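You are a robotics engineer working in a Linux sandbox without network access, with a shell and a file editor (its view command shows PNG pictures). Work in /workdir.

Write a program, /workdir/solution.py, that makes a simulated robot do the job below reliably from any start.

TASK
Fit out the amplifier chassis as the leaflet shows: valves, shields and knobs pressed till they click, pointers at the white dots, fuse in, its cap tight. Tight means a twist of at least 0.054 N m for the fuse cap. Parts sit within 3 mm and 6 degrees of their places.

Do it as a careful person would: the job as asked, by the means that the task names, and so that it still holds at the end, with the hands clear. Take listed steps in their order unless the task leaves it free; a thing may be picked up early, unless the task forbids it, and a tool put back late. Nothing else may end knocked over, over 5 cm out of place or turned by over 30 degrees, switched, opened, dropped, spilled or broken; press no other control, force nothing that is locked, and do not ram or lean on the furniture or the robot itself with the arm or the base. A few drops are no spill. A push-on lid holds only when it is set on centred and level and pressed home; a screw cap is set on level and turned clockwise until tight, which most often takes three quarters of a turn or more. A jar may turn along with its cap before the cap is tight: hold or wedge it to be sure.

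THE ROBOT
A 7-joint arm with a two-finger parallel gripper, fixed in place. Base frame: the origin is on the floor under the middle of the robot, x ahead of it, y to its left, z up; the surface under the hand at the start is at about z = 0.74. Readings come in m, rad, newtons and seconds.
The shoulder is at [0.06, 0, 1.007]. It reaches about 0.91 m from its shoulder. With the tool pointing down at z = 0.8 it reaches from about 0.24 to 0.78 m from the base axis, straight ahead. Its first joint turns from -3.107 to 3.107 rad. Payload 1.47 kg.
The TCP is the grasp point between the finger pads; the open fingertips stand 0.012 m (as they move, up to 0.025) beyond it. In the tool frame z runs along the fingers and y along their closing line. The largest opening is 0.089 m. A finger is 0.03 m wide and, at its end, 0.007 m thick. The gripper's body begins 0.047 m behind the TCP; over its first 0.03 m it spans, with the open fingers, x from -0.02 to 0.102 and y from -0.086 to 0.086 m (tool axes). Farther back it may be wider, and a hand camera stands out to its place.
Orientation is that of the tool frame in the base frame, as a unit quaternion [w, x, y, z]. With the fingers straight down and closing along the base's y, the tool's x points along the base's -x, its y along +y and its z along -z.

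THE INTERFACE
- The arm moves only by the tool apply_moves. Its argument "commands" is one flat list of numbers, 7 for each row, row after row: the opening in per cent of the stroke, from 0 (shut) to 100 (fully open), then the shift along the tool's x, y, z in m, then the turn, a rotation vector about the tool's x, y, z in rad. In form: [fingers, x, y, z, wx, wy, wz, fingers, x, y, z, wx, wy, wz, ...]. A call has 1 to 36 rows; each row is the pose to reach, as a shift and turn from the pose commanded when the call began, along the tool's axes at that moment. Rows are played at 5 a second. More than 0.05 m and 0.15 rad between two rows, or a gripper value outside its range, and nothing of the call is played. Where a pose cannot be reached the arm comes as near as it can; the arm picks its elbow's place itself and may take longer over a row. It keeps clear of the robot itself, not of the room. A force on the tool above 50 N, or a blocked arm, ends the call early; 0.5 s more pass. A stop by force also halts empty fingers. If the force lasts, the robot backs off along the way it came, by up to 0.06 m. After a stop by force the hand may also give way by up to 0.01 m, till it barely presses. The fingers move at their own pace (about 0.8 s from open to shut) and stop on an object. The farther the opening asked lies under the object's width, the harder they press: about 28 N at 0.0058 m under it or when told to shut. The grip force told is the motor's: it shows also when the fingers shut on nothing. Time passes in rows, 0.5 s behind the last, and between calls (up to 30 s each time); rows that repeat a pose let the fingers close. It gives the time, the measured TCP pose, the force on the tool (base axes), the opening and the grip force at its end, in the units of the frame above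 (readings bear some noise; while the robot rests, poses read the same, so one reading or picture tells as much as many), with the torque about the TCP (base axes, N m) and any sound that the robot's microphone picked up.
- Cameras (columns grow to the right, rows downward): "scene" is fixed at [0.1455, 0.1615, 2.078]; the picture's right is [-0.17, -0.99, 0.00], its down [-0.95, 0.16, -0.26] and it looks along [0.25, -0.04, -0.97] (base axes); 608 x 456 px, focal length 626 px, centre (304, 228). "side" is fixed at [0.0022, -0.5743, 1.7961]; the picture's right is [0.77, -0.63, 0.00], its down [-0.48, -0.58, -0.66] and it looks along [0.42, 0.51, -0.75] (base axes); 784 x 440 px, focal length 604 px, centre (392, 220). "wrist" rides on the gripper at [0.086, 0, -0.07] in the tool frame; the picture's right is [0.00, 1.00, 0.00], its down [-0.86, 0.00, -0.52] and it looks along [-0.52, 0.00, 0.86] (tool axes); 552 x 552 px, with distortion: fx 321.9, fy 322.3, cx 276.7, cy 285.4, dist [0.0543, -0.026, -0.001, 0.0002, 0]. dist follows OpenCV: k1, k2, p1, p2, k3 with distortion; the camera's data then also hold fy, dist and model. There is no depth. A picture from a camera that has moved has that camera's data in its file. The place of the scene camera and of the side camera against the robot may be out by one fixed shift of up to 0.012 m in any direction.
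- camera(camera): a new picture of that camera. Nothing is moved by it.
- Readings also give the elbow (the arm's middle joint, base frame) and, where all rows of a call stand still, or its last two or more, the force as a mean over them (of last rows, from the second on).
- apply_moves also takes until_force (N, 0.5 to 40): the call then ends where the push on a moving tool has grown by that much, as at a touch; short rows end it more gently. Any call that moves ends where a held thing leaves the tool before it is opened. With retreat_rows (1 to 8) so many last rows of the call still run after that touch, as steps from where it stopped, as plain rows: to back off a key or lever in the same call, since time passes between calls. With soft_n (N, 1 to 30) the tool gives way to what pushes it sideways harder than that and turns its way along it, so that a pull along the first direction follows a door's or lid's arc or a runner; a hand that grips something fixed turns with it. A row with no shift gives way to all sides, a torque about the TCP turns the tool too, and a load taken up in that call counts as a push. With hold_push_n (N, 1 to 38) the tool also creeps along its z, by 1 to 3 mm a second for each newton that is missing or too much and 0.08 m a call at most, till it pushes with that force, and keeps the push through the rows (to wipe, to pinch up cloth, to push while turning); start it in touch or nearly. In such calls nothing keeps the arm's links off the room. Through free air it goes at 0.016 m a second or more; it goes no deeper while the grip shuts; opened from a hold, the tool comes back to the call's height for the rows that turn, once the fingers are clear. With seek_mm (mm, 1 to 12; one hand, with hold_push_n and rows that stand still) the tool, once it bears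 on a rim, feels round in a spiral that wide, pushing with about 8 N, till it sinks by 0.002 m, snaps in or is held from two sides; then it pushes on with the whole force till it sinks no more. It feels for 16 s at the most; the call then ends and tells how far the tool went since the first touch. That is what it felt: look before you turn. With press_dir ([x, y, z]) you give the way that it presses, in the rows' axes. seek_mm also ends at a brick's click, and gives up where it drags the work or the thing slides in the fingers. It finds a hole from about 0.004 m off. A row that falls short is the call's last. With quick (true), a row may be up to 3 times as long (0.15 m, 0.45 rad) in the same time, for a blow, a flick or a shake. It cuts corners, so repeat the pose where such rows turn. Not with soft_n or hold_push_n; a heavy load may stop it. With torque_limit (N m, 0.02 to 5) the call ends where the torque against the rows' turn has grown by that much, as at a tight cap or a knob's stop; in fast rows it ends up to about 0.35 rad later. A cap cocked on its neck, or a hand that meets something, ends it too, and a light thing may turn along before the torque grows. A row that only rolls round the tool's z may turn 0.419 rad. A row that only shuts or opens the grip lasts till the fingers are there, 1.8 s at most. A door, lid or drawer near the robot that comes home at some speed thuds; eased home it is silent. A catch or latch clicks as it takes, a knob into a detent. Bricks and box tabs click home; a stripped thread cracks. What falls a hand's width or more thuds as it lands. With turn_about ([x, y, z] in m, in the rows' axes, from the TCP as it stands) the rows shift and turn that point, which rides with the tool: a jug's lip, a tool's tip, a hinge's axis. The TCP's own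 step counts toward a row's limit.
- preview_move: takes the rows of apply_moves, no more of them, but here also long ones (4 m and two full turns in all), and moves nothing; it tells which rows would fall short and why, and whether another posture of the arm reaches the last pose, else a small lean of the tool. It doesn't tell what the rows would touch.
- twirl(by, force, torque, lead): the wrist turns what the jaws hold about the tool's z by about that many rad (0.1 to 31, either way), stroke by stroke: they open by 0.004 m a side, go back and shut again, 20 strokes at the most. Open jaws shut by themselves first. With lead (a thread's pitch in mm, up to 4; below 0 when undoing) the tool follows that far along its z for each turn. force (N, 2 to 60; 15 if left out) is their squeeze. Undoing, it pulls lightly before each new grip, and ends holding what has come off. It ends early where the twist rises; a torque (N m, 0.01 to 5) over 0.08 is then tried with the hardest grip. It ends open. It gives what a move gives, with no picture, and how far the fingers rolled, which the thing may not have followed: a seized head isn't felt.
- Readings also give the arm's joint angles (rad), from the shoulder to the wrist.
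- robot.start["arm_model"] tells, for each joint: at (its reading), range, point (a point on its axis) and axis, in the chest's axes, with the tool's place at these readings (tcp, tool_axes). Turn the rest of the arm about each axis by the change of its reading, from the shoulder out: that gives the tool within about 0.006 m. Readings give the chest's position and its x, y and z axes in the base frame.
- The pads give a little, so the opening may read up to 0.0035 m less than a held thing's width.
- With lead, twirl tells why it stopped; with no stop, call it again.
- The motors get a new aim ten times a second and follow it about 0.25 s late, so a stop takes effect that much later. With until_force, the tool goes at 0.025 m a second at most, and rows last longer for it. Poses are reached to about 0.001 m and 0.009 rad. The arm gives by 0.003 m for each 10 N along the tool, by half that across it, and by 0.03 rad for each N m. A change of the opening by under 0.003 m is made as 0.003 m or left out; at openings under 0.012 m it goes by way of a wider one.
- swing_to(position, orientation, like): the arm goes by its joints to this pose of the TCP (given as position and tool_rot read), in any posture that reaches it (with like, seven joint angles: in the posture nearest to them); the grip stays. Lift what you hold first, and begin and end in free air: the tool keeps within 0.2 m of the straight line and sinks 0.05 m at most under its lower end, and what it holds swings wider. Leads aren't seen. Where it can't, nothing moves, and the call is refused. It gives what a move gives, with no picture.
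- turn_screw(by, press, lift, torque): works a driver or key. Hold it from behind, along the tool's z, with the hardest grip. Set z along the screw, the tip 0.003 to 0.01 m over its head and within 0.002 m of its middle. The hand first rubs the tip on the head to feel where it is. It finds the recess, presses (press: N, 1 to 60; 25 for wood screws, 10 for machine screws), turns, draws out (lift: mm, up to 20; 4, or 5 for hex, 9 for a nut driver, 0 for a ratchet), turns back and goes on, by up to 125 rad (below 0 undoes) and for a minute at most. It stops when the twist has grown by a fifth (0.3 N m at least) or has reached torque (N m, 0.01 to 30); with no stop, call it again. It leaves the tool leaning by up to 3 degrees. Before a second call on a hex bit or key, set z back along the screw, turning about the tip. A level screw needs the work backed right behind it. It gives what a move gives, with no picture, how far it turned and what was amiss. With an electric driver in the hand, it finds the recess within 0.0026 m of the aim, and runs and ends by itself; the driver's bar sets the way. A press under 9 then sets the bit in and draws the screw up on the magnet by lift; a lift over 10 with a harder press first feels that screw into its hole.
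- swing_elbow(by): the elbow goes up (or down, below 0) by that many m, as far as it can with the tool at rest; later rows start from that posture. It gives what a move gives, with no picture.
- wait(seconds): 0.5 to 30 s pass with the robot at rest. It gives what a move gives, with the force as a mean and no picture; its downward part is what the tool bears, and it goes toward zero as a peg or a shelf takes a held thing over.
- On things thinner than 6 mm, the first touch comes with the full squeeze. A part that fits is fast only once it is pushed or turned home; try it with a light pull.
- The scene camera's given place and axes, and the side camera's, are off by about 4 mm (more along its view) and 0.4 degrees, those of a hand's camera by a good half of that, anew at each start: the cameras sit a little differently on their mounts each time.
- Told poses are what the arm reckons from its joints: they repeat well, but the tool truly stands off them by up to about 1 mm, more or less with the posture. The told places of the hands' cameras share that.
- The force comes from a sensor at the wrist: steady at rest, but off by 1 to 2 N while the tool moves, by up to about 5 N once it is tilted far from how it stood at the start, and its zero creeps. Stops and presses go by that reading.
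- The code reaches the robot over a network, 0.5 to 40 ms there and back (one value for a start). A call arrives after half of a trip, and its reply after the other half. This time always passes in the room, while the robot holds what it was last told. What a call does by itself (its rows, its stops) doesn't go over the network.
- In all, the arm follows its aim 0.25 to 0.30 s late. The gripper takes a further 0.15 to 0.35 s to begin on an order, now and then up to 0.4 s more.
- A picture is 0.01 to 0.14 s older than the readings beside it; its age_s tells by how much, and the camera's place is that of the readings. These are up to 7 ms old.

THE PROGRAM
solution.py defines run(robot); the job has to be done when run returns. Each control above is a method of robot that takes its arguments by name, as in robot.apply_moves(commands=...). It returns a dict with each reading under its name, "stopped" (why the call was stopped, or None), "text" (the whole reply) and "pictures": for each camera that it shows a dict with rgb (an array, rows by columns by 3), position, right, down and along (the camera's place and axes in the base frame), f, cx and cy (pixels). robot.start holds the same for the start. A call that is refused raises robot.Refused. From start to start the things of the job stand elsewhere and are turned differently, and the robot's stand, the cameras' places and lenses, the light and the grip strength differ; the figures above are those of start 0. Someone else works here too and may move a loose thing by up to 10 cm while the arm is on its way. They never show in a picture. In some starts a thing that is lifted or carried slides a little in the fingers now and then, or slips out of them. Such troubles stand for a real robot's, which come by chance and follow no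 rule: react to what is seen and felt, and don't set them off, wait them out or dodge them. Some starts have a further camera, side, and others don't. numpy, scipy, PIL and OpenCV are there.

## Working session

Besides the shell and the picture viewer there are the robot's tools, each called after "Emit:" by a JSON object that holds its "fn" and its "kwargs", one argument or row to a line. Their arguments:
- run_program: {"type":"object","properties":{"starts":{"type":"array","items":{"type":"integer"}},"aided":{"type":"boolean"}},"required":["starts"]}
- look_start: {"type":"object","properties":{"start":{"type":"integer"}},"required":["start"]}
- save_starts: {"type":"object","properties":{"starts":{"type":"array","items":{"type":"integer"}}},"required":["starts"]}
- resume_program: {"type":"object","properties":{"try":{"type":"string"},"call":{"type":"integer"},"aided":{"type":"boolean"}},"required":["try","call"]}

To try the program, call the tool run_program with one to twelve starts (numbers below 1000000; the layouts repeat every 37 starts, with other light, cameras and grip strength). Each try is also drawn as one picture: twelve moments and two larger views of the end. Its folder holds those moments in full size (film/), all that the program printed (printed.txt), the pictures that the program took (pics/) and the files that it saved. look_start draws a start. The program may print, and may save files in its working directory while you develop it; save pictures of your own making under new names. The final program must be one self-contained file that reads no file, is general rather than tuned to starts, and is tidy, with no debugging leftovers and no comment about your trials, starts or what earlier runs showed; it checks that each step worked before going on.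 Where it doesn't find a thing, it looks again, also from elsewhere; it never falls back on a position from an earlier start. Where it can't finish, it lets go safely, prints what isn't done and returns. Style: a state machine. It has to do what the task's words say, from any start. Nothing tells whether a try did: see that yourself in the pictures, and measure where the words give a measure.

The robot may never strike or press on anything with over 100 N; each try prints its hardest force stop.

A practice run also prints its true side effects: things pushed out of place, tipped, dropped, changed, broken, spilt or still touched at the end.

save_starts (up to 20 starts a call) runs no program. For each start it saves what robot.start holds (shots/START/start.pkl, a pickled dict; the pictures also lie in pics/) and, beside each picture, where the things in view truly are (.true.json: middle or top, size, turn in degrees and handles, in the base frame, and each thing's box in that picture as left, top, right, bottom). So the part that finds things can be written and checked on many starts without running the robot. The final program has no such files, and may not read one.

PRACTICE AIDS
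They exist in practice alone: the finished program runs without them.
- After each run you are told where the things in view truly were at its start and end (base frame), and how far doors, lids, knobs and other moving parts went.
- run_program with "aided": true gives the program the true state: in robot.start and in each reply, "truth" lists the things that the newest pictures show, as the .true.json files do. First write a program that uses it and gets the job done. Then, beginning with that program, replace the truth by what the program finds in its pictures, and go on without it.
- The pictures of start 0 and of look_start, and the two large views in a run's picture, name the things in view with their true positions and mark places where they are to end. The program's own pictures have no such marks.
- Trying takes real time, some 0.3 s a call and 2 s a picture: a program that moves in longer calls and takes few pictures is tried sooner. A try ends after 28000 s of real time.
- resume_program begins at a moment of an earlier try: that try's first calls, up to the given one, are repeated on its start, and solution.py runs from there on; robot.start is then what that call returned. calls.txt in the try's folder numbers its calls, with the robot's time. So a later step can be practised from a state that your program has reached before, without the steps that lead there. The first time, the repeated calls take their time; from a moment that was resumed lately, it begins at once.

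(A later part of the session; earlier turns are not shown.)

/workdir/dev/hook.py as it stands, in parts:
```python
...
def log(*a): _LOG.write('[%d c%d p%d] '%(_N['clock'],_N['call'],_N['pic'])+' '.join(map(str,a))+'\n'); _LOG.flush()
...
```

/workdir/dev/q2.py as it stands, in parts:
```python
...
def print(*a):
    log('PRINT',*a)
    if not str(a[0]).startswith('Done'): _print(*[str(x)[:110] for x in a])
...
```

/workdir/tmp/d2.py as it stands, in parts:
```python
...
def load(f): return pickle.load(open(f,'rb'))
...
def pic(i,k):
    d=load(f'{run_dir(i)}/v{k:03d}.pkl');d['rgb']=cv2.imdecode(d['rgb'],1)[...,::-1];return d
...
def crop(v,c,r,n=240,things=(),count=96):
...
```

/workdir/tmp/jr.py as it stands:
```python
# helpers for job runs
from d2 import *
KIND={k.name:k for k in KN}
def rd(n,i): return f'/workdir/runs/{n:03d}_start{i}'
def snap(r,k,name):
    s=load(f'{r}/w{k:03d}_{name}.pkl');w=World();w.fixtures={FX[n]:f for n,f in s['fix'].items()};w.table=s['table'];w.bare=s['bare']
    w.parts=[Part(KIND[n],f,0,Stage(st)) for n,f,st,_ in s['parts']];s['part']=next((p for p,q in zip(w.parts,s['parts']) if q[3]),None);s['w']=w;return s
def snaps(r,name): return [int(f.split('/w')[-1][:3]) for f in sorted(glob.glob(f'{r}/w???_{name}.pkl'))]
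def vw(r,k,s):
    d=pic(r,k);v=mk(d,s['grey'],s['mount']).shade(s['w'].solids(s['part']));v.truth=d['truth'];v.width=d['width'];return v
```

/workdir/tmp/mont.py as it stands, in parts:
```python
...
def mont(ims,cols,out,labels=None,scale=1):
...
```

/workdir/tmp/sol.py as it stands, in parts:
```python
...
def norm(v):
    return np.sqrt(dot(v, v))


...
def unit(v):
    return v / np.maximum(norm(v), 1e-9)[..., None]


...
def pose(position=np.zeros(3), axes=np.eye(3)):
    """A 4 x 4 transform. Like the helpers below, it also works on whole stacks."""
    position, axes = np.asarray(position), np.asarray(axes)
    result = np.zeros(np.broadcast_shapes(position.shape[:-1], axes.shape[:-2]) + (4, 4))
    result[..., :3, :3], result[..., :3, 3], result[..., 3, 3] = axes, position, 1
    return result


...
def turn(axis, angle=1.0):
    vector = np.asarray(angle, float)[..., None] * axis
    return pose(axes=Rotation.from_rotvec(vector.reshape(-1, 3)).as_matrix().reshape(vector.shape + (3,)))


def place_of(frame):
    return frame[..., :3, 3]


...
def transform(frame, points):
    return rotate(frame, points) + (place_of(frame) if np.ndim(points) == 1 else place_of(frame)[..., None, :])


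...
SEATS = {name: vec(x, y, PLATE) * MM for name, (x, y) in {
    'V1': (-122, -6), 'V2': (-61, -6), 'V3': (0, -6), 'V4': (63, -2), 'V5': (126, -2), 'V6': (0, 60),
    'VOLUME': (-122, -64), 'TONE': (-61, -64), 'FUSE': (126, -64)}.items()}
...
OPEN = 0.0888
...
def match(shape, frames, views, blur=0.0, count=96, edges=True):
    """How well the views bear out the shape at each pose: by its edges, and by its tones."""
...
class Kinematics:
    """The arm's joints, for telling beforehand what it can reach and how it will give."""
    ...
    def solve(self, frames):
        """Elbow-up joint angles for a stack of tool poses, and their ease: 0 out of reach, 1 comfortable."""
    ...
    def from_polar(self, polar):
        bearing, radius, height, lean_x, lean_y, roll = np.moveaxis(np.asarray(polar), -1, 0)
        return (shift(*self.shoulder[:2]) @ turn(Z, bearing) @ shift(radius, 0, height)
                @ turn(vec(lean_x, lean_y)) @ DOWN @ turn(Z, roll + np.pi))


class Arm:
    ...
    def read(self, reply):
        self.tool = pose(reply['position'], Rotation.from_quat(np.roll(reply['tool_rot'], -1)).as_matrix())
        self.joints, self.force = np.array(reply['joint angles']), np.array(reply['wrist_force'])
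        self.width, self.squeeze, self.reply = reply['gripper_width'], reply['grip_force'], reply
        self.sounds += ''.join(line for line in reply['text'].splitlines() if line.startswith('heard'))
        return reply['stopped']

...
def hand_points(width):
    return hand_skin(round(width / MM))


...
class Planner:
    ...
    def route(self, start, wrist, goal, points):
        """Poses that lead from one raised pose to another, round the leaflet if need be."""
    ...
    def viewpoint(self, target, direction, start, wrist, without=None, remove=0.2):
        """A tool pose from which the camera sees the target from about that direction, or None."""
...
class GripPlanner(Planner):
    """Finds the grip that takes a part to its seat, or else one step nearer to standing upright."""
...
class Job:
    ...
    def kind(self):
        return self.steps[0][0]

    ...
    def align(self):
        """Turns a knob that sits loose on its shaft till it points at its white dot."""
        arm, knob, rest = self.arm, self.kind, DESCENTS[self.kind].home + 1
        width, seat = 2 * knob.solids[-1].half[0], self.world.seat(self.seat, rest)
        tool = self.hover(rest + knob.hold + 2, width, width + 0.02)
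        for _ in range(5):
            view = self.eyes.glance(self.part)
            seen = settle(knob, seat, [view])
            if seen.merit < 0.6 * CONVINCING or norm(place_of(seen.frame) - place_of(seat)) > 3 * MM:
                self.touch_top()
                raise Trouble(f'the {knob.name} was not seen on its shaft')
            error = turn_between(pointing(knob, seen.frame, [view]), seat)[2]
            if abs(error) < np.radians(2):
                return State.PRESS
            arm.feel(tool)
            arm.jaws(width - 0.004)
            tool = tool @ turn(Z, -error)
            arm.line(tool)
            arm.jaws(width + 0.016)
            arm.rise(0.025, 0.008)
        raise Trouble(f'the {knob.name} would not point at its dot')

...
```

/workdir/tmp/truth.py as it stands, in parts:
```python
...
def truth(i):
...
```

Emit:
{"fn": "run_program", "kwargs": {
  "starts": [1,9,13,14,20,21,24,25,26,35],
  "aided": true
}}

```text
start 1: the program ran to its end; ended at 44 s after 66 calls; force stops 0; side effects: none; picture: runs/014_start1/film.png
truly, at the start (base frame, m): amplifier chassis middle [0.353, 0.417, 0.796], turned -46.0 degrees; amplifier fuse middle [0.465, 0.192, 0.761], turned -41.0 degrees; small valve middle [0.267, 0.596, 0.75], turned -61.0 degrees; small valve middle [0.112, 0.616, 0.784], turned -41.0 degrees; small valve middle [0.189, 0.525, 0.751], turned 49.0 degrees; valve shield middle [0.549, 0.287, 0.787], turned -41.0 degrees; valve shield middle [0.601, 0.241, 0.787], turned -41.0 degrees; black output valve middle [0.154, 0.665, 0.795], turned -41.0 degrees; black output valve middle [0.07, 0.566, 0.795], turned -41.0 degrees; brown rectifier valve middle [0.165, 0.57, 0.792], turned -41.0 degrees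; red knob middle [0.558, 0.192, 0.766], turned 9.0 degrees; cream knob middle [0.483, 0.286, 0.751], turned 38.0 degrees; fuse cap middle [0.497, 0.093, 0.751], turned 70.0 degrees; fittings block middle [0.532, 0.216, 0.748], turned -41.0 degrees
truly, at the end (base frame, m): amplifier chassis middle [0.353, 0.417, 0.796], turned -46.0 degrees; amplifier fuse middle [0.465, 0.192, 0.761], turned -41.0 degrees; small valve middle [0.267, 0.596, 0.75], turned -61.0 degrees; small valve middle [0.112, 0.616, 0.784], turned -41.0 degrees; small valve middle [0.189, 0.525, 0.751], turned 49.0 degrees; valve shield middle [0.549, 0.287, 0.787], turned -41.0 degrees; valve shield middle [0.601, 0.241, 0.787], turned -41.0 degrees; black output valve middle [0.154, 0.665, 0.795], turned -41.0 degrees; black output valve middle [0.07, 0.566, 0.795], turned -41.0 degrees; brown rectifier valve middle [0.165, 0.57, 0.792], turned -41.0 degrees; red knob middle [0.558, 0.192, 0.766], turned 9.0 degrees; cream knob middle [0.483, 0.286, 0.751], turned 38.0 degrees; fuse cap middle [0.497, 0.093, 0.751], turned 70.0 degrees; valve block middle [0.139, 0.593, 0.751], turned -41.0 degrees; fittings block middle [0.532, 0.216, 0.748], turned -41.0 degrees
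survey: a pose was out of reach
survey: a pose was out of reach
survey: a pose was out of reach
survey: a pose was out of reach
survey: a pose was out of reach
survey: a pose was out of reach
survey: a pose was out of reach
survey: a pose was out of reach
survey: a pose was out of reach
survey: a pose was out of reach
survey: a pose was out of reach
survey: a pose was out of reach
Not done: the small valve at V1.
Not done: the small valve at V2.
Not done: the small valve at V3.
Not done: the shield at V1.
Not done: the shield at V2.
Not done: the brown valve at V6.
Not done: the black valve at V4.
Not done: the black valve at V5.
Not done: the red knob at VOLUME.
Not done: the cream knob at TONE.
Not done: the fuse at FUSE.
Not done: the fuse cap at FUSE.
CRASH
steps left 12 t 44.0

start 9: the program ran to its end; ended at 2787 s after 1664 calls; force stops 0; side effects: none; picture: runs/014_start9/film.png
truly, at the start (base frame, m): amplifier chassis middle [0.469, 0.399, 0.796], turned -136.0 degrees; amplifier fuse middle [0.566, 0.212, 0.761], turned -43.0 degrees; small valve middle [0.281, 0.67, 0.784], turned -43.0 degrees; small valve middle [0.185, 0.67, 0.784], turned -43.0 degrees; small valve middle [0.192, 0.575, 0.784], turned -43.0 degrees; valve shield middle [0.618, 0.362, 0.754], turned 131.0 degrees; valve shield middle [0.704, 0.256, 0.787], turned -43.0 degrees; black output valve middle [0.229, 0.718, 0.795], turned -43.0 degrees; black output valve middle [0.095, 0.584, 0.756], turned -132.0 degrees; brown rectifier valve middle [0.236, 0.622, 0.792], turned -43.0 degrees; red knob middle [0.659, 0.209, 0.766], turned 7.0 degrees; cream knob middle [0.608, 0.257, 0.766], turned -113.0 degrees; fuse cap middle [0.579, 0.089, 0.751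], turned -74.0 degrees; valve block middle [0.211, 0.646, 0.751], turned -43.0 degrees
truly, at the end (base frame, m): amplifier chassis middle [0.469, 0.399, 0.796], turned -136.0 degrees; small valve middle [0.465, 0.404, 0.825], turned -60.0 degrees; small valve middle [0.509, 0.446, 0.825], turned -176.0 degrees; small valve middle [0.552, 0.489, 0.825], turned -56.0 degrees; valve shield middle [0.508, 0.446, 0.827], turned 133.0 degrees; valve shield middle [0.552, 0.489, 0.827], turned 71.0 degrees; black output valve middle [0.423, 0.357, 0.842], turned -35.0 degrees; black output valve middle [0.377, 0.313, 0.842], turned 95.0 degrees; brown rectifier valve middle [0.511, 0.357, 0.839], turned -136.0 degrees; red knob middle [0.512, 0.53, 0.807], turned -134.0 degrees; cream knob middle [0.468, 0.488, 0.807], turned -137.0 degrees; fuse cap middle [0.334, 0.357, 0.81], turned 170.0 degrees; fittings block middle [0.634, 0.233, 0.748], turned -43.0 degrees; amplifier leaflet middle [0.739, 0.554, 0.873], turned -40.0 degrees; valve block middle [0.211, 0.646, 0.751], turned -43.0 degrees
insert: the black valve is held askew
insert: the red knob would not go in at VOLUME
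The red knob has slid in the fingers.
insert: the red knob would not go in at VOLUME
insert: the red knob would not go in at VOLUME
The red knob has slid in the fingers.
insert: the red knob would not go in at VOLUME
insert: the red knob would not go in at VOLUME
insert: the cream knob would not go in at TONE
insert: the cream knob would not go in at TONE
insert: the cream knob would not go in at TONE
insert: the cream knob would not go in at TONE
insert: the cream knob would not go in at TONE
steps left 0 t 2786.6

start 13: the program ran to its end; ended at 2954 s after 1701 calls; force stops 0; side effects: none; picture: runs/014_start13/film.png
truly, at the start (base frame, m): amplifier chassis middle [0.29, 0.441, 0.796], turned -120.0 degrees; amplifier fuse middle [0.407, 0.219, 0.761], turned -45.0 degrees; small valve middle [0.233, 0.673, 0.75], turned 38.0 degrees; small valve middle [0.074, 0.654, 0.784], turned -45.0 degrees; small valve middle [0.102, 0.508, 0.75], turned 110.0 degrees; valve shield middle [0.496, 0.309, 0.787], turned -45.0 degrees; valve shield middle [0.546, 0.26, 0.787], turned -45.0 degrees; black output valve middle [0.12, 0.7, 0.795], turned -45.0 degrees; black output valve middle [-0.031, 0.588, 0.756], turned 167.0 degrees; brown rectifier valve middle [0.124, 0.605, 0.792], turned -45.0 degrees; red knob middle [0.5, 0.214, 0.766], turned 5.0 degrees; cream knob middle [0.415, 0.304, 0.751], turned -146.0 degrees; fuse cap middle [0.404, 0.17, 0.767], turned 177.0 degrees; fittings block middle [0.475, 0.238, 0.748], turned -45.0 degrees
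truly, at the end (base frame, m): amplifier chassis middle [0.29, 0.441, 0.796], turned -120.0 degrees; amplifier fuse middle [0.172, 0.363, 0.801], turned -59.0 degrees; small valve middle [0.285, 0.444, 0.825], turned 99.0 degrees; small valve middle [0.346, 0.549, 0.825], turned -160.0 degrees; small valve middle [0.315, 0.497, 0.825], turned 156.0 degrees; valve shield middle [0.346, 0.549, 0.827], turned -135.0 degrees; valve shield middle [0.315, 0.497, 0.827], turned 126.0 degrees; black output valve middle [0.256, 0.387, 0.842], turned -180.0 degrees; black output valve middle [0.224, 0.332, 0.842], turned 130.0 degrees; brown rectifier valve middle [0.342, 0.411, 0.839], turned -120.0 degrees; red knob middle [0.295, 0.578, 0.807], turned -120.0 degrees; cream knob middle [0.265, 0.526, 0.807], turned -119.0 degrees; fuse cap middle [0.403, 0.17, 0.767], turned 177.0 degrees; valve block middle [0.099, 0.629, 0.751], turned -45.0 degrees; fittings block middle [0.475, 0.238, 0.748], turned -45.0 degrees; amplifier leaflet middle [0.488, 0.714, 0.873], turned -45.0 degrees
The small valve is not where it was; looking for it.
insert: the red knob would not go in at VOLUME
insert: the red knob would not go in at VOLUME
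The fuse cap is not where it was; looking for it.
The fuse cap is not where it was; looking for it.
The fuse cap is not where it was; looking for it.
The fuse cap is not where it was; looking for it.
The fuse cap is not where it was; looking for it.
The fuse cap is not where it was; looking for it.
choose: no fuse cap was found
The fuse cap is not where it was; looking for it.
The fuse cap is not where it was; looking for it.
The fuse cap is not where it was; looking for it.
search: stopped in row 1: the arm was blocked (arm near the robot's body); the commanded pose is now the measu
The fuse cap is not where it was; looking for it.
Not done: the fuse cap at FUSE.
steps left 1 t 2954.3

start 14: the program ran to its end; ended at 464 s after 278 calls; force stops 0; side effects: none; picture: runs/014_start14/film.png
truly, at the start (base frame, m): amplifier chassis middle [0.429, 0.455, 0.796], turned -135.0 degrees; amplifier fuse middle [0.565, 0.215, 0.761], turned -42.0 degrees; small valve middle [0.381, 0.64, 0.75], turned 48.0 degrees; small valve middle [0.217, 0.653, 0.784], turned -50.0 degrees; small valve middle [0.275, 0.546, 0.751], turned -133.0 degrees; valve shield middle [0.641, 0.488, 0.754], turned 95.0 degrees; valve shield middle [0.701, 0.264, 0.787], turned -42.0 degrees; black output valve middle [0.267, 0.694, 0.795], turned -50.0 degrees; black output valve middle [0.167, 0.611, 0.795], turned -50.0 degrees; brown rectifier valve middle [0.262, 0.599, 0.792], turned -50.0 degrees; red knob middle [0.658, 0.215, 0.766], turned 8.0 degrees; cream knob middle [0.606, 0.261, 0.766], turned -112.0 degrees; fuse cap middle [0.635, 0.075, 0.751], turned -105.0 degrees; fittings block middle [0.632, 0.238, 0.748], turned -42.0 degrees
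truly, at the end (base frame, m): amplifier chassis middle [0.429, 0.455, 0.796], turned -135.0 degrees; amplifier fuse middle [0.565, 0.215, 0.761], turned -42.0 degrees; small valve middle [0.381, 0.64, 0.75], turned 48.0 degrees; small valve middle [0.512, 0.545, 0.829], turned -96.0 degrees; small valve middle [0.275, 0.546, 0.751], turned -133.0 degrees; valve shield middle [0.641, 0.488, 0.754], turned 95.0 degrees; valve shield middle [0.701, 0.264, 0.787], turned -42.0 degrees; black output valve middle [0.267, 0.694, 0.795], turned -50.0 degrees; black output valve middle [0.167, 0.611, 0.795], turned -50.0 degrees; brown rectifier valve middle [0.262, 0.599, 0.792], turned -50.0 degrees; red knob middle [0.658, 0.215, 0.766], turned 8.0 degrees; cream knob middle [0.606, 0.261, 0.766], turned -112.0 degrees; fuse cap middle [0.635, 0.075, 0.751], turned -105.0 degrees; valve block middle [0.24, 0.626, 0.751], turned -50.0 degrees; amplifier leaflet middle [0.684, 0.648, 0.873], turned -54.0 degrees; fittings block middle [0.632, 0.238, 0.748], turned -42.0 degrees
press: no clear way for the arm
press: no clear way for the arm
press: no clear way for the arm
press: no clear way for the arm
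press: no clear way for the arm
press: no clear way for the arm
press: no clear way for the arm
press: no clear way for the arm
press: no clear way for the arm
press: no clear way for the arm
press: no clear way for the arm
press: no clear way for the arm
Not done: the small valve at V1.
Not done: the small valve at V2.
Not done: the small valve at V3.
Not done: the shield at V1.
Not done: the shield at V2.
Not done: the brown valve at V6.
Not done: the black valve at V4.
Not done: the black valve at V5.
Not done: the red knob at VOLUME.
Not done: the cream knob at TONE.
Not done: the fuse at FUSE.
Not done: the fuse cap at FUSE.
steps left 12 t 464.3

start 20: the program ran to its end; ended at 1212 s after 660 calls; force stops 0; side effects: none; picture: runs/014_start20/film.png
truly, at the start (base frame, m): amplifier chassis middle [0.387, 0.398, 0.796], turned 74.0 degrees; amplifier fuse middle [0.535, 0.187, 0.761], turned -52.0 degrees; small valve middle [0.328, 0.667, 0.75], turned 32.0 degrees; small valve middle [0.184, 0.627, 0.784], turned -49.0 degrees; small valve middle [0.18, 0.532, 0.784], turned -49.0 degrees; valve shield middle [0.691, 0.279, 0.764], turned 38.0 degrees; valve shield middle [0.678, 0.211, 0.787], turned -52.0 degrees; black output valve middle [0.234, 0.67, 0.795], turned -49.0 degrees; black output valve middle [0.075, 0.569, 0.755], turned -133.0 degrees; brown rectifier valve middle [0.23, 0.574, 0.792], turned -49.0 degrees; red knob middle [0.627, 0.171, 0.766], turned -2.0 degrees; cream knob middle [0.584, 0.226, 0.766], turned -122.0 degrees; fuse cap middle [0.57, 0.098, 0.767], turned -115.0 degrees; valve block middle [0.207, 0.601, 0.751], turned -49.0 degrees
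truly, at the end (base frame, m): amplifier chassis middle [0.387, 0.398, 0.796], turned 74.0 degrees; amplifier fuse middle [0.484, 0.501, 0.801], turned 134.0 degrees; small valve middle [0.393, 0.396, 0.825], turned 109.0 degrees; small valve middle [0.375, 0.338, 0.825], turned 63.0 degrees; small valve middle [0.358, 0.279, 0.825], turned 64.0 degrees; valve shield middle [0.376, 0.338, 0.827], turned -10.0 degrees; valve shield middle [0.358, 0.279, 0.827], turned 12.0 degrees; black output valve middle [0.406, 0.458, 0.842], turned 53.0 degrees; black output valve middle [0.424, 0.518, 0.842], turned -155.0 degrees; brown rectifier valve middle [0.329, 0.415, 0.839], turned 114.0 degrees; red knob middle [0.414, 0.263, 0.807], turned 76.0 degrees; cream knob middle [0.431, 0.322, 0.807], turned 75.0 degrees; fuse cap middle [0.483, 0.501, 0.81], turned 4.0 degrees; fittings block middle [0.605, 0.198, 0.748], turned -52.0 degrees; amplifier leaflet middle [0.669, 0.585, 0.873], turned -39.0 degrees; valve block middle [0.207, 0.601, 0.751], turned -49.0 degrees
steps left 0 t 1211.8

start 21: the program ran to its end; ended at 2038 s after 1154 calls; force stops 2, the hardest at 50 N; side effects: none; picture: runs/014_start21/film.png
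truly, at the start (base frame, m): amplifier chassis middle [0.369, 0.441, 0.796], turned -155.0 degrees; amplifier fuse middle [0.49, 0.222, 0.761], turned -45.0 degrees; small valve middle [0.26, 0.681, 0.784], turned -49.0 degrees; small valve middle [0.165, 0.692, 0.784], turned -49.0 degrees; small valve middle [0.205, 0.565, 0.751], turned -152.0 degrees; valve shield middle [0.569, 0.346, 0.77], turned 149.0 degrees; valve shield middle [0.629, 0.262, 0.787], turned -45.0 degrees; black output valve middle [0.214, 0.734, 0.795], turned -49.0 degrees; black output valve middle [0.116, 0.649, 0.795], turned -49.0 degrees; brown rectifier valve middle [0.211, 0.639, 0.792], turned -49.0 degrees; red knob middle [0.583, 0.216, 0.766], turned 5.0 degrees; cream knob middle [0.493, 0.361, 0.75], turned 116.0 degrees; fuse cap middle [0.551, 0.115, 0.751], turned 10.0 degrees
truly, at the end (base frame, m): amplifier chassis middle [0.369, 0.441, 0.796], turned -155.0 degrees; amplifier fuse middle [0.227, 0.445, 0.801], turned -111.0 degrees; small valve middle [0.421, 0.472, 0.825], turned -76.0 degrees; small valve middle [0.477, 0.497, 0.825], turned -141.0 degrees; small valve middle [0.366, 0.446, 0.825], turned 79.0 degrees; valve shield middle [0.421, 0.472, 0.827], turned -68.0 degrees; valve shield middle [0.477, 0.497, 0.827], turned 150.0 degrees; black output valve middle [0.254, 0.389, 0.842], turned -75.0 degrees; black output valve middle [0.311, 0.416, 0.842], turned -156.0 degrees; brown rectifier valve middle [0.394, 0.386, 0.839], turned -155.0 degrees; red knob middle [0.452, 0.55, 0.807], turned -155.0 degrees; cream knob middle [0.397, 0.524, 0.807], turned -155.0 degrees; fuse cap middle [0.227, 0.446, 0.81], turned -172.0 degrees; valve block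 middle [0.188, 0.665, 0.751], turned -49.0 degrees; amplifier leaflet middle [0.58, 0.68, 0.873], turned -39.0 degrees; fittings block middle [0.559, 0.241, 0.748], turned -45.0 degrees
The small valve has slid in the fingers.
insert: the red knob would not go in at VOLUME
insert: the red knob would not go in at VOLUME
insert: stopped in row 12: the held thing left the tool; the commanded pose is now the measured one
The cream knob has slid in the fingers.
insert: stopped in row 12: the held thing left the tool; the commanded pose is now the measured one
The cream knob has slid in the fingers.
insert: the cream knob would not go in at TONE
The fuse has slid in the fingers.
steps left 0 t 2037.6

start 24: the program ran to its end; ended at 1219 s after 690 calls; force stops 1, the hardest at 50 N; side effects: none; picture: runs/014_start24/film.png
truly, at the start (base frame, m): amplifier chassis middle [0.378, 0.378, 0.796], turned -45.0 degrees; small valve middle [0.301, 0.594, 0.75], turned 18.0 degrees; small valve middle [0.145, 0.583, 0.784], turned -45.0 degrees; small valve middle [0.186, 0.435, 0.75], turned -37.0 degrees; valve shield middle [0.526, 0.274, 0.754], turned 132.0 degrees; valve shield middle [0.629, 0.191, 0.787], turned -45.0 degrees; black output valve middle [0.191, 0.629, 0.795], turned -45.0 degrees; black output valve middle [0.068, 0.483, 0.755], turned -127.0 degrees; brown rectifier valve middle [0.194, 0.534, 0.792], turned -45.0 degrees; red knob middle [0.583, 0.145, 0.766], turned 5.0 degrees; cream knob middle [0.534, 0.195, 0.766], turned -115.0 degrees; fuse cap middle [0.535, 0.031, 0.751], turned 113.0 degrees; valve block middle [0.169, 0.559, 0.751], turned -45.0 degrees
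truly, at the end (base frame, m): amplifier chassis middle [0.378, 0.378, 0.796], turned -45.0 degrees; small valve middle [0.374, 0.374, 0.825], turned -113.0 degrees; small valve middle [0.288, 0.46, 0.825], turned -86.0 degrees; small valve middle [0.331, 0.417, 0.825], turned 50.0 degrees; valve shield middle [0.331, 0.417, 0.827], turned -131.0 degrees; valve shield middle [0.288, 0.46, 0.827], turned 139.0 degrees; black output valve middle [0.421, 0.332, 0.842], turned -45.0 degrees; black output valve middle [0.466, 0.288, 0.842], turned 0.0 degrees; brown rectifier valve middle [0.42, 0.421, 0.839], turned -46.0 degrees; red knob middle [0.247, 0.419, 0.807], turned -46.0 degrees; cream knob middle [0.29, 0.376, 0.807], turned -48.0 degrees; fuse cap middle [0.422, 0.244, 0.81], turned 51.0 degrees; fittings block middle [0.559, 0.17, 0.748], turned -45.0 degrees; amplifier leaflet middle [0.613, 0.505, 0.873], turned -54.0 degrees; valve block middle [0.169, 0.559, 0.751], turned -45.0 degrees
set_down: stopped in row 5: the held thing left the tool; the commanded pose is now the measured one
The shield has slid in the fingers.
steps left 0 t 1218.6

start 25: the program ran to its end; ended at 1786 s after 1061 calls; force stops 1, the hardest at 50 N; side effects: none; picture: runs/014_start25/film.png
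truly, at the start (base frame, m): amplifier chassis middle [0.324, 0.463, 0.796], turned -46.0 degrees; small valve middle [0.158, 0.695, 0.784], turned -48.0 degrees; small valve middle [0.063, 0.704, 0.784], turned -48.0 degrees; small valve middle [0.072, 0.534, 0.75], turned -71.0 degrees; valve shield middle [0.518, 0.305, 0.787], turned -48.0 degrees; valve shield middle [0.564, 0.253, 0.787], turned -48.0 degrees; black output valve middle [0.111, 0.747, 0.795], turned -48.0 degrees; black output valve middle [-0.035, 0.564, 0.755], turned 131.0 degrees; brown rectifier valve middle [0.109, 0.652, 0.792], turned -48.0 degrees; red knob middle [0.516, 0.209, 0.766], turned 2.0 degrees; cream knob middle [0.425, 0.32, 0.751], turned -115.0 degrees; fuse cap middle [0.387, 0.08, 0.751], turned -54.0 degrees; valve block middle [0.086, 0.678, 0.751], turned -48.0 degrees
truly, at the end (base frame, m): amplifier chassis middle [0.324, 0.463, 0.796], turned -46.0 degrees; small valve middle [0.277, 0.503, 0.825], turned -66.0 degrees; small valve middle [0.234, 0.546, 0.825], turned -116.0 degrees; small valve middle [0.319, 0.459, 0.825], turned -91.0 degrees; valve shield middle [0.234, 0.546, 0.827], turned 86.0 degrees; valve shield middle [0.277, 0.503, 0.827], turned -174.0 degrees; black output valve middle [0.366, 0.416, 0.842], turned 34.0 degrees; black output valve middle [0.41, 0.371, 0.842], turned -11.0 degrees; brown rectifier valve middle [0.367, 0.505, 0.839], turned -46.0 degrees; red knob middle [0.193, 0.506, 0.807], turned -46.0 degrees; cream knob middle [0.235, 0.462, 0.807], turned -48.0 degrees; fuse cap middle [0.365, 0.328, 0.81], turned 180.0 degrees; amplifier leaflet middle [0.575, 0.571, 0.873], turned -37.0 degrees; fittings block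 middle [0.492, 0.235, 0.748], turned -48.0 degrees; valve block middle [0.086, 0.678, 0.751], turned -48.0 degrees
pick: the small valve is not where it was seen
The small valve is not where it was; looking for it.
insert: the red knob would not go in at VOLUME
insert: the cream knob would not go in at TONE
insert: the cream knob would not go in at TONE
insert: the cream knob would not go in at TONE
steps left 0 t 1785.7

start 26: the program ran to its end; ended at 1180 s after 647 calls; force stops 1, the hardest at 50 N; side effects: none; picture: runs/014_start26/film.png
truly, at the start (base frame, m): amplifier chassis middle [0.378, 0.449, 0.796], turned -45.0 degrees; amplifier fuse middle [0.49, 0.222, 0.761], turned -45.0 degrees; small valve middle [0.286, 0.623, 0.751], turned 48.0 degrees; small valve middle [0.154, 0.683, 0.784], turned -44.0 degrees; small valve middle [0.21, 0.574, 0.75], turned 136.0 degrees; valve shield middle [0.58, 0.311, 0.787], turned -45.0 degrees; valve shield middle [0.629, 0.262, 0.787], turned -45.0 degrees; black output valve middle [0.2, 0.73, 0.795], turned -44.0 degrees; black output valve middle [0.109, 0.637, 0.795], turned -44.0 degrees; brown rectifier valve middle [0.204, 0.635, 0.792], turned -44.0 degrees; red knob middle [0.583, 0.216, 0.766], turned 5.0 degrees; cream knob middle [0.515, 0.316, 0.75], turned -175.0 degrees; fuse cap middle [0.567, 0.081, 0.751], turned 44.0 degrees; fittings block middle [0.559, 0.241, 0.748], turned -45.0 degrees
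truly, at the end (base frame, m): amplifier chassis middle [0.378, 0.449, 0.796], turned -45.0 degrees; amplifier fuse middle [0.422, 0.315, 0.801], turned -165.0 degrees; small valve middle [0.373, 0.445, 0.826], turned -58.0 degrees; small valve middle [0.288, 0.531, 0.825], turned 15.0 degrees; small valve middle [0.331, 0.488, 0.825], turned -30.0 degrees; valve shield middle [0.288, 0.531, 0.827], turned 129.0 degrees; valve shield middle [0.331, 0.488, 0.827], turned -160.0 degrees; black output valve middle [0.466, 0.359, 0.842], turned 45.0 degrees; black output valve middle [0.421, 0.403, 0.842], turned -45.0 degrees; brown rectifier valve middle [0.421, 0.492, 0.839], turned -45.0 degrees; red knob middle [0.247, 0.49, 0.807], turned -45.0 degrees; cream knob middle [0.29, 0.447, 0.807], turned -46.0 degrees; fuse cap middle [0.422, 0.315, 0.81], turned -17.0 degrees; fittings block middle [0.559, 0.241, 0.748], turned -45.0 degrees; amplifier leaflet middle [0.626, 0.625, 0.873], turned -56.0 degrees; valve block middle [0.179, 0.659, 0.751], turned -44.0 degrees
steps left 0 t 1180.4

start 35: the program did not end by itself; ended at 90 s after 59 calls; force stops 0; side effects: none; picture: runs/014_start35/film.png
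truly, at the start (base frame, m): amplifier chassis middle [0.412, 0.461, 0.796], turned 64.0 degrees; amplifier fuse middle [0.575, 0.21, 0.761], turned -38.0 degrees; small valve middle [0.344, 0.74, 0.751], turned -132.0 degrees; small valve middle [0.209, 0.653, 0.784], turned -44.0 degrees; small valve middle [0.215, 0.558, 0.784], turned -44.0 degrees; valve shield middle [0.654, 0.31, 0.787], turned -38.0 degrees; valve shield middle [0.708, 0.266, 0.787], turned -38.0 degrees; black output valve middle [0.254, 0.7, 0.795], turned -44.0 degrees; black output valve middle [0.164, 0.606, 0.795], turned -44.0 degrees; brown rectifier valve middle [0.259, 0.605, 0.792], turned -44.0 degrees; red knob middle [0.668, 0.215, 0.766], turned 12.0 degrees; cream knob middle [0.612, 0.351, 0.751], turned 20.0 degrees; fuse cap middle [0.63, 0.167, 0.767], turned -38.0 degrees
truly, at the end (base frame, m): amplifier chassis middle [0.412, 0.461, 0.796], turned 64.0 degrees; amplifier fuse middle [0.575, 0.21, 0.761], turned -38.0 degrees; small valve middle [0.344, 0.74, 0.751], turned -132.0 degrees; small valve middle [0.209, 0.653, 0.784], turned -44.0 degrees; small valve middle [0.215, 0.558, 0.784], turned -44.0 degrees; valve shield middle [0.654, 0.31, 0.787], turned -38.0 degrees; valve shield middle [0.708, 0.266, 0.787], turned -38.0 degrees; black output valve middle [0.254, 0.7, 0.795], turned -44.0 degrees; black output valve middle [0.164, 0.606, 0.795], turned -44.0 degrees; brown rectifier valve middle [0.259, 0.605, 0.792], turned -44.0 degrees; red knob middle [0.668, 0.215, 0.766], turned 12.0 degrees; cream knob middle [0.612, 0.351, 0.751], turned 20.0 degrees; fuse cap middle [0.63, 0.167, 0.767], turned -38.0 degrees; fittings block middle [0.641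, 0.237, 0.748], turned -38.0 degrees
```

```bash
cd /workdir
echo == 1; sed -n 2,5p runs/014_start1/moves.txt | sed 's/ tq\[[^]]*\]//' | cut -c1-330; echo == 35; tail -4 runs/014_start35/log.txt | cut -c1-200; tail -2 runs/014_start35/moves.txt | cut -c1-250; cat runs/014_start35/printed.txt | tail -5; echo == 14; sed -n 4,14p runs/014_start14/log.txt | cut -c1-160; grep "^c7[6-9]\|^c8[0-2]" runs/014_start14/moves.txt | sed 's/ tq\[[^]]*\]//' | tail -2 | cut -c1-200; echo == 13; grep -A8 "==== fuse cap" runs/014_start13/log.txt | head -12 | cut -c1-160; echo == knob; grep -A60 "==== red knob" runs/014_start25/log.txt | grep -v "is_fast False" | sed 's/^\[[0-9]* //' | cut -c1-130 | head -32 | tr '\n' ';'
```

```text
== 1
c3 t3.4 p[ 609.    28.9 1064.6] f[-0.3 -0.2  0. ] w88.8 g0.1 q[ 2.16 -0.56 -1.88  1.44 -0.24  1.47 -1.38] []
c4 t4.8 p[ 608.9   28.7 1065.1] f[ 0.  -0.1  0. ] w88.8 g0.1 q[ 2.59 -0.31 -2.55  1.45  0.13  1.45 -1.62] ['out of reach, approached as far as the arm can: row 1']
c6 t5.7 p[ 608.9   28.7 1064.9] f[-0.1  0.   0. ] w88.8 g0.1 q[ 2.59 -0.31 -2.55  1.45  0.12  1.45 -1.62] ['out of reach, approached as far as the arm can: row 1']
c7 t7.5 p[ 572.5  200.4 1065.3] f[0.1 0.3 0. ] w88.8 g0.0 q[ 2.71 -0.37 -2.29  1.45  0.02  1.44 -1.55] []
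== 35
[89 c59 p26] survey table 740.1 bla113 bla105 bro93 sma93 sma92 sma88 shi106 shi101 fus111 red108 fus95 cre85 (54s)
[89 c59 p26] choose ======== small valve V1 (0s)
c56 t87.3 p[574.1 288.4 935.3] f[0.3 0.3 0.2] tq[-0.05, 0.06, 0.01] w88.9 g0.1 q[ 0.2   0.46  0.39  1.56 -0.18  1.16 -1.89] ['out of reach, approached as far as the arm can: row 1']
c58 t89.5 p[459.3 122.4 948.5] f[-0.1  0.6  0.7] tq[-0.12, 0.01, -0.01] w88.9 g0.0 q[-0.07 -0.32  0.23  2.5   0.6   0.78 -2.13] []
== 14
[127 c69 p28]   settle n2 1.32 moved [-0.03 -0.27  0.  ]
[127 c69 p28] inspect true-est [-0.4  1.   2.1] tilt 0/0 yaw -50.0/-50.1 -> SET_IN lean 15 slant 15 w 21 cost 0.6 (4s)
[136 c72 p29]   settle n1 0.89 moved [0.37 0.2  0.  ]
[136 c72 p29] last_look true-est [-0.4  1.   2.1] tilt 0/0 yaw -50.0/-50.1 (0s)
[144 c76 p29]   is_fast False
[144 c76 p29] pick  (0s)
[152 c80 p30] carry w 21.3 g16 true-est [-0.3  0.2 -2.5] tilt 0/0 yaw -95.0/-15.4 plan  [ 0.1  0.2 -2. ] tilt 0 (0s)
[152 c80 p30]   furn  cha 0.56/0.55 fit 0.70/0.24
[152 c80 p30] check_chassis [429.48 454.5  738.64] -135.48 m0.45 (0s)
[155 c82 p30]   height_of 6.8
[158 c84 p30]   sinks True
c81 t153.9 p[506.6 545.3 860.9] f[ 0.3  0.2 -0.1] w21.3 g16.9 q[ 0.88  0.9   0.13  1.05 -0.38  1.14 -1.75] []
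c82 t155.8 p[507.5 546.4 850.4] f[0.3 0.1 1.8] w21.3 g16.8 q[ 0.88  0.91  0.13  1.06 -0.39  1.12 -1.75] ['touch']
== 13
[1333 c818 p109] choose ======== fuse cap FUSE (0s)
[1344 c825 p111]   furn  cha 0.36/0.24 fit 0.75/1.68
[1344 c825 p111]   settle n2 0.52 moved [-0.45 -0.06  0.  ]
[1344 c825 p111]   mouth 0.00
[1344 c825 p111]   mouth -0.16
[1344 c825 p111] PRINT The fuse cap is not where it was; looking for it.
[1344 c825 p111] inspect true-est [-0.7  0.4 -2. ] tilt 0/0 yaw 177.0/0.0 (1s)
[1367 c836 p115]   furn  cha 0.50/0.23 fit 0.74/3.51
[1388 c846 p119]   furn  cha 0.51/0.24 fit 0.73/3.46
--
[1545 c930 p149] choose ======== fuse cap FUSE (0s)
[1545 c930 p149]   furn 
== knob
c402 p67] choose ======== red knob VOLUME (0s);c409 p69]   furn  cha 0.42/0.23 fit 0.81/2.00;c409 p69]   settle n2 1.13 moved [ 0.2 -0.1  0. ];c409 p69] inspect true-est [-0.3 -0.6  0.5] tilt 0/0 yaw 2.0/2.0 -> SET_IN lean 0 slant 0 w 19 cost 1.3 (2s);c414 p70]   settle n1 1.26 moved [0.49 0.21 0.  ];c414 p70] last_look true-est [-0.4 -0.6  0.5] tilt 0/0 yaw 2.0/2.0 (0s);c418 p70] pick  (0s);c422 p71] carry w 20.5 g28 true-est [-0.1 -0.4 -0.6] tilt 0/0 yaw -46.0/-155.9 plan  [-0.3 -0.4 -0.6] tilt 0 (0s);c422 p71]   furn  cha 0.56/0.35 val 0.83/0.41;c422 p71] check_chassis [323.88 462.95 738.84] -45.85 m0.28 (0s);c424 p71]   height_of 12.4;c427 p71]   height_of 14.4;c430 p71]   height_of 12.3;c433 p71]   height_of 14.6;c436 p71]   height_of 14.7;c439 p71]   height_of 14.8;c442 p71]   height_of 14.8;c445 p71]   height_of 14.2;c448 p71]   height_of 14.2;c451 p71]   height_of 14.7;c454 p71]   height_of 14.0;c457 p71]   height_of 14.4;c460 p71]   height_of 14.1;c463 p71]   height_of 14.3;c466 p71]   height_of 14.0;c469 p71]   height_of 14.2;c472 p71]   height_of 13.9;c475 p71]   height_of 13.8;c478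 p71]   height_of 13.9;c481 p71]   height_of 14.3;c484 p71]   height_of 13.8;c485 p71] PRINT insert: the red knob would not go in at VOLUME;
```

```bash
cd /workdir && cat > tmp/st.py <<'E'
# compact statistics of a run: st.py RUN
import re,glob,sys
for d in sorted(glob.glob(f'/workdir/runs/{sys.argv[1]}_start*'),key=lambda d:int(d.split('start')[1])):
    if sys.argv[2:] and d.split('start')[1] not in sys.argv[2:]: continue
    L=open(d+'/log.txt').read().split('\n');M={}
    for l in open(d+'/moves.txt'):
        m=re.match(r'c(\d+) t\S+ p\[(.*?)\] f\[(.*?)\]',l);M[int(m[1])]=(float(m[2].split()[2]),float(m[3].split()[2]))
    s=d.split('start')[1]+':';g=''
    for l in L:
        c=re.match(r'\[\d+ c(\d+)',l);c=c and int(c[1])
        if 'survey table' in l: s+=' T'+l.split()[5]
        if '====' in l: s+=' |'+l.split('== ')[1][:2]
        if 'settle n2' in l: s+=' m'+l.split()[5][:4].replace('0.','.')
        if 'carry w' in l: g=l.split()[6]
        if 'height_of' in l and s.split('|')[-1].count(' h')<4: s+=' h'+l.split()[4]
        if 'sinks' in l and c-2 in M and s.split('|')[-1].count(' h')<4: s+=' s%.1f'%(M[c-2][0]-M[c-1][0])
        if 'touch_top' in l: s+=' t'+l.split()[5]
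    print(s[:620],g)
E
python tmp/st.py 014 9 13 20 21 24 26; cd tmp; cat > r1.py <<'E'
from jr import *
import json
K=Kinematics(load('../shots/0/start.pkl'));print(K.limits)
for z in (.82,.88,.93,.98):
    F=np.array([K.from_polar([.7,r,z,0,0,0]) for r in np.arange(.64,.74,.01)]);q,e=K.solve(F);print(z,q[:,3],e)
from truth import truth
out=[]
for i in range(40):
    t=[t for t in truth(i) if t['name']=='amplifier chassis'][0];F=pose([*t['centre'][:2],.74])@turn(Z,np.radians(t['yaw']))
    R={n:norm((transform(F,p)-K.shoulder)[:2]) for n,p in SEATS.items()}
    if max(R.values())>.66 or i in(0,37): out.append(f"{i}:"+','.join(f'{n}{r:.3f}' for n,r in R.items() if r>.66 or r==max(R.values())))
print(out)
E
python r1.py 2>&1 | tail -8 | cut -c1-900
cat > r2.py <<'E'
from jr import *
r=rd(14,13);ims=[]
for k in (111,):
    s=snap(r,k,'inspect');p=s['part'];V=[vw(r,j,s) for j in (k-1,k)];print([np.ravel(match(p.kind.shape,p.frame[None],[v])) for v in V])
    ims+=[crop(v,p.middle,.025,200,t) for v in V for t in ([],[(p.kind.shape,p.frame)])]
mont(ims,4,'a.png')
r=rd(14,35);s=snap(r,26,'choose');p=s['part'];K=Kinematics(load('../shots/35/start.pkl'));pl=GripPlanner(K,s['w']);d=pic(r,26)
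way=.3*np.cross(Z,unit(p.middle*(1,1,0)))*.5
for w in (way,-way):
    t=time.time();g=pl.viewpoint(p.middle,Z+w,d['tool'],d['q'][6],p,.17);print(place_of(g),time.time()-t,len(pl.route(d['tool'],d['q'][6],g,hand_points(OPEN))))
E
rm -f a.png; /usr/bin/time -v python r2.py 2>&1 | grep -v "^\s" ; free -m
```

```text
9: T739.9 |sm m1.47 h7.0 s2.2 t6.8 |sm m1.40 h7.1 s2.6 t7.0 |sm m1.57 h8.7 s2.1 t7.4 |sh m.99 h8.1 h1.7 t2.9 |sh m1.03 m.75 m.99 h2.1 t3.2 |br m1.17 h11.4 s2.2 t9.1 |bl m1.10 h11.2 s4.0 t8.5 |bl m.88 m.82 m.87 h12.2 s3.4 t8.8 |re m1.15 h12.9 h14.1 h14.6 h13.1 m1.14 m1.17 m1.15 m1.13 m1.16 t5.0 |cr m1.02 h11.7 h14.2 h12.5 h14.2 m1.13 m1.09 m1.14 m1.11 m1.13 t4.4 |fu m1.06 h7.8 h8.9 h8.5 h-5.5 t-9.2 |fu m.93 m1.10 m1.04 h8.9 h9.6 h9.1 h6.0 t6.6 t3.7 g21
13: T741.5 |sm m1.49 h7.3 s2.5 t5.2 |sm m1.09 m1.21 h7.5 s2.0 t6.9 |sm m1.27 m.02 |sm m1.29 h6.7 s1.3 t6.7 |sh m1.11 h1.4 t1.1 |sh m1.06 h1.4 t1.1 |br m1.20 h11.3 s2.2 t9.9 |bl m1.00 h11.3 s1.9 t9.9 |bl m.95 m.85 h11.7 s2.3 t9.8 |re m1.12 h11.2 h12.3 h13.7 h12.0 m1.14 m1.12 t2.2 |cr m1.09 m1.17 m1.10 h3.5 t2.6 |fu m1.39 h-6.0 t-11.5 |fu m.52 |fu |fu |fu m.16 |fu |fu T741.5 |fu m.58 |fu m.06 |fu m.05 T741.4 |fu m.51 g27
20: T740.0 |sm m1.47 h7.1 s2.0 t5.9 |sm m1.50 h6.8 s1.6 t6.0 |sm m1.25 m1.19 h7.6 s2.2 t5.4 |sh m.99 h1.0 t1.5 |sh m1.12 m.82 m.98 h1.1 t1.6 |br m1.63 h11.2 s3.4 t7.7 |bl m1.13 h11.9 s4.1 t7.3 |bl m.88 |bl m1.00 h12.0 s3.9 t7.5 |re m1.20 h4.5 t3.9 |cr m.88 h12.9 h4.4 t3.3 |fu m1.20 h-0.2 h1.0 h0.1 h-4.7 t-10.5 |fu m.70 h5.0 t4.7 t2.2 g18
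21: T739.7 |sm m1.37 h9.6 s2.5 t6.5 |sm m1.54 h6.9 s1.7 t6.7 |sm m1.05 m1.21 h7.9 s2.3 t6.1 |sh m1.06 h7.0 h7.7 h1.2 t2.3 |sh m1.06 m.88 h1.5 t2.2 |br m1.34 h11.2 s3.9 t7.5 |bl m1.17 h11.6 s4.0 t8.4 |bl m1.16 h11.4 s3.7 t8.2 |re m1.18 h8.4 h12.2 h14.3 h13.1 m1.14 m1.16 |re m1.17 m1.19 m1.16 h12.0 h13.1 h7.7 t3.1 |cr m1.52 m1.13 m1.14 |cr m1.49 m1.07 m1.15 h12.2 h13.7 h9.3 h13.1 m1.08 t4.0 |fu m1.43 h12.2 h12.0 h11.4 h11.9 t-9.5 |fu m.72 h9.4 h6.2 t6.1 t3.4 g28
24: T739.9 |sm m1.34 h7.3 s1.9 t6.2 |sm m1.21 |sm m1.20 h8.0 s1.4 t8.5 |sm m1.12 m1.21 h8.3 s1.8 t8.1 |sh m1.04 h0.7 t2.0 |sh m1.09 m.95 m.92 h1.6 t2.3 |br m1.42 h11.3 s4.0 t7.2 |bl m1.12 h11.2 s3.9 t7.6 |bl m.93 |bl m.79 h12.6 s3.5 t8.3 |re m1.09 h4.8 t4.0 |cr m.95 h4.2 t3.9 |fu m1.50 h-5.5 t-9.6 |fu m.88 h5.9 t5.9 t3.4 g27
26: T740.1 |sm m1.41 h7.4 s2.4 t6.1 |sm m1.12 m1.21 h8.6 s2.9 t5.7 |sm m1.11 m1.11 h8.0 s1.9 t8.5 |sh m1.09 h1.7 t2.0 |sh m1.04 h7.0 h7.9 h7.1 h1.7 t2.1 |br m1.22 h11.3 s4.4 t7.0 |bl m1.23 h11.7 s4.2 t7.7 |bl m1.17 h11.9 s3.9 t7.8 |re m1.14 h4.4 t4.0 |cr m1.11 m1.12 h4.2 t3.6 |fu m1.59 h-5.7 t-9.8 |fu m1.00 m1.05 m1.03 h6.7 t6.5 t3.7 g19
[[-3.05 -2.02 -3.05 -0.05 -3.05 -1.66 -3.05]
 [ 3.05  2.06  3.05  3.16  3.05  3.11  3.05]]
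0.82 [1.42 1.35 1.28 1.21 1.12 1.03 0.92 0.79 0.56 0.75] [1.   1.   1.   1.   1.   1.   1.   0.96 0.31 0.  ]
0.88 [1.36 1.29 1.21 1.13 1.04 0.94 0.81 0.61 0.75 0.35] [1.   1.   1.   1.   1.   1.   1.   0.46 0.   0.  ]
0.93 [1.27 1.19 1.11 1.02 0.92 0.78 0.56 0.42 0.37 0.35] [1.   1.   1.   1.   1.   0.95 0.32 0.   0.   0.  ]
0.98 [1.14 1.05 0.96 0.84 0.67 0.42 0.36 0.36 0.35 0.35] [1.   1.   1.   1.   0.64 0.   0.   0.   0.   0.  ]
['0:V60.462', '4:VOLUME0.677', '6:V50.692,FUSE0.673', '9:V10.693,VOLUME0.697', '10:V60.664', '14:V10.708,VOLUME0.716', '15:V10.667,VOLUME0.680', '16:V60.697', '21:VOLUME0.676', '22:V10.679,VOLUME0.689', '27:V50.681,FUSE0.668', '35:V50.704,FUSE0.717', '36:V50.682,FUSE0.695', '37:V60.462']
bash: line 252: /usr/bin/time: No such file or directory
               total        used        free      shared  buff/cache   available
Mem:            3984         388        3367          13         455        3595
Swap:              0           0           0
```

View /workdir/tmp/a.png

```text
The path /workdir/tmp/a.png does not exist. Please provide a valid path.
```

```bash
cd /workdir/tmp; echo "import resource;print(resource.getrusage(0).ru_maxrss/1000,'MB')" >> r2.py; timeout 200 python r2.py 2>&1 | tail; tail -3 ../runs/014_start35/calls.txt | cut -c1-200; ls -la --time-style=full-iso ../runs/014_start35 | tail -4
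```

```text
[array([0.61, 0.95]), array([0.54, 0.1 ])]
[0.27 0.54 0.93] 0.22556400299072266 15
[0.32 0.52 0.94] 0.12386870384216309 14
356.612 MB
57 87.3 s camera
58 89.5 s apply_moves
59 89.6 s camera
-rw-r--r--  1 agent agent  142668 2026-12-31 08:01:24.037586528 +0000 v025.pkl
-rw-r--r--  1 agent agent  155141 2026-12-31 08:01:26.838576983 +0000 v026.pkl
-rw-r--r--  1 agent agent  145128 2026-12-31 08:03:52.706851018 +0000 w026_choose.pkl
-rw-r--r--  1 agent agent  145128 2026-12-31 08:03:52.701591961 +0000 w026_survey.pkl
```

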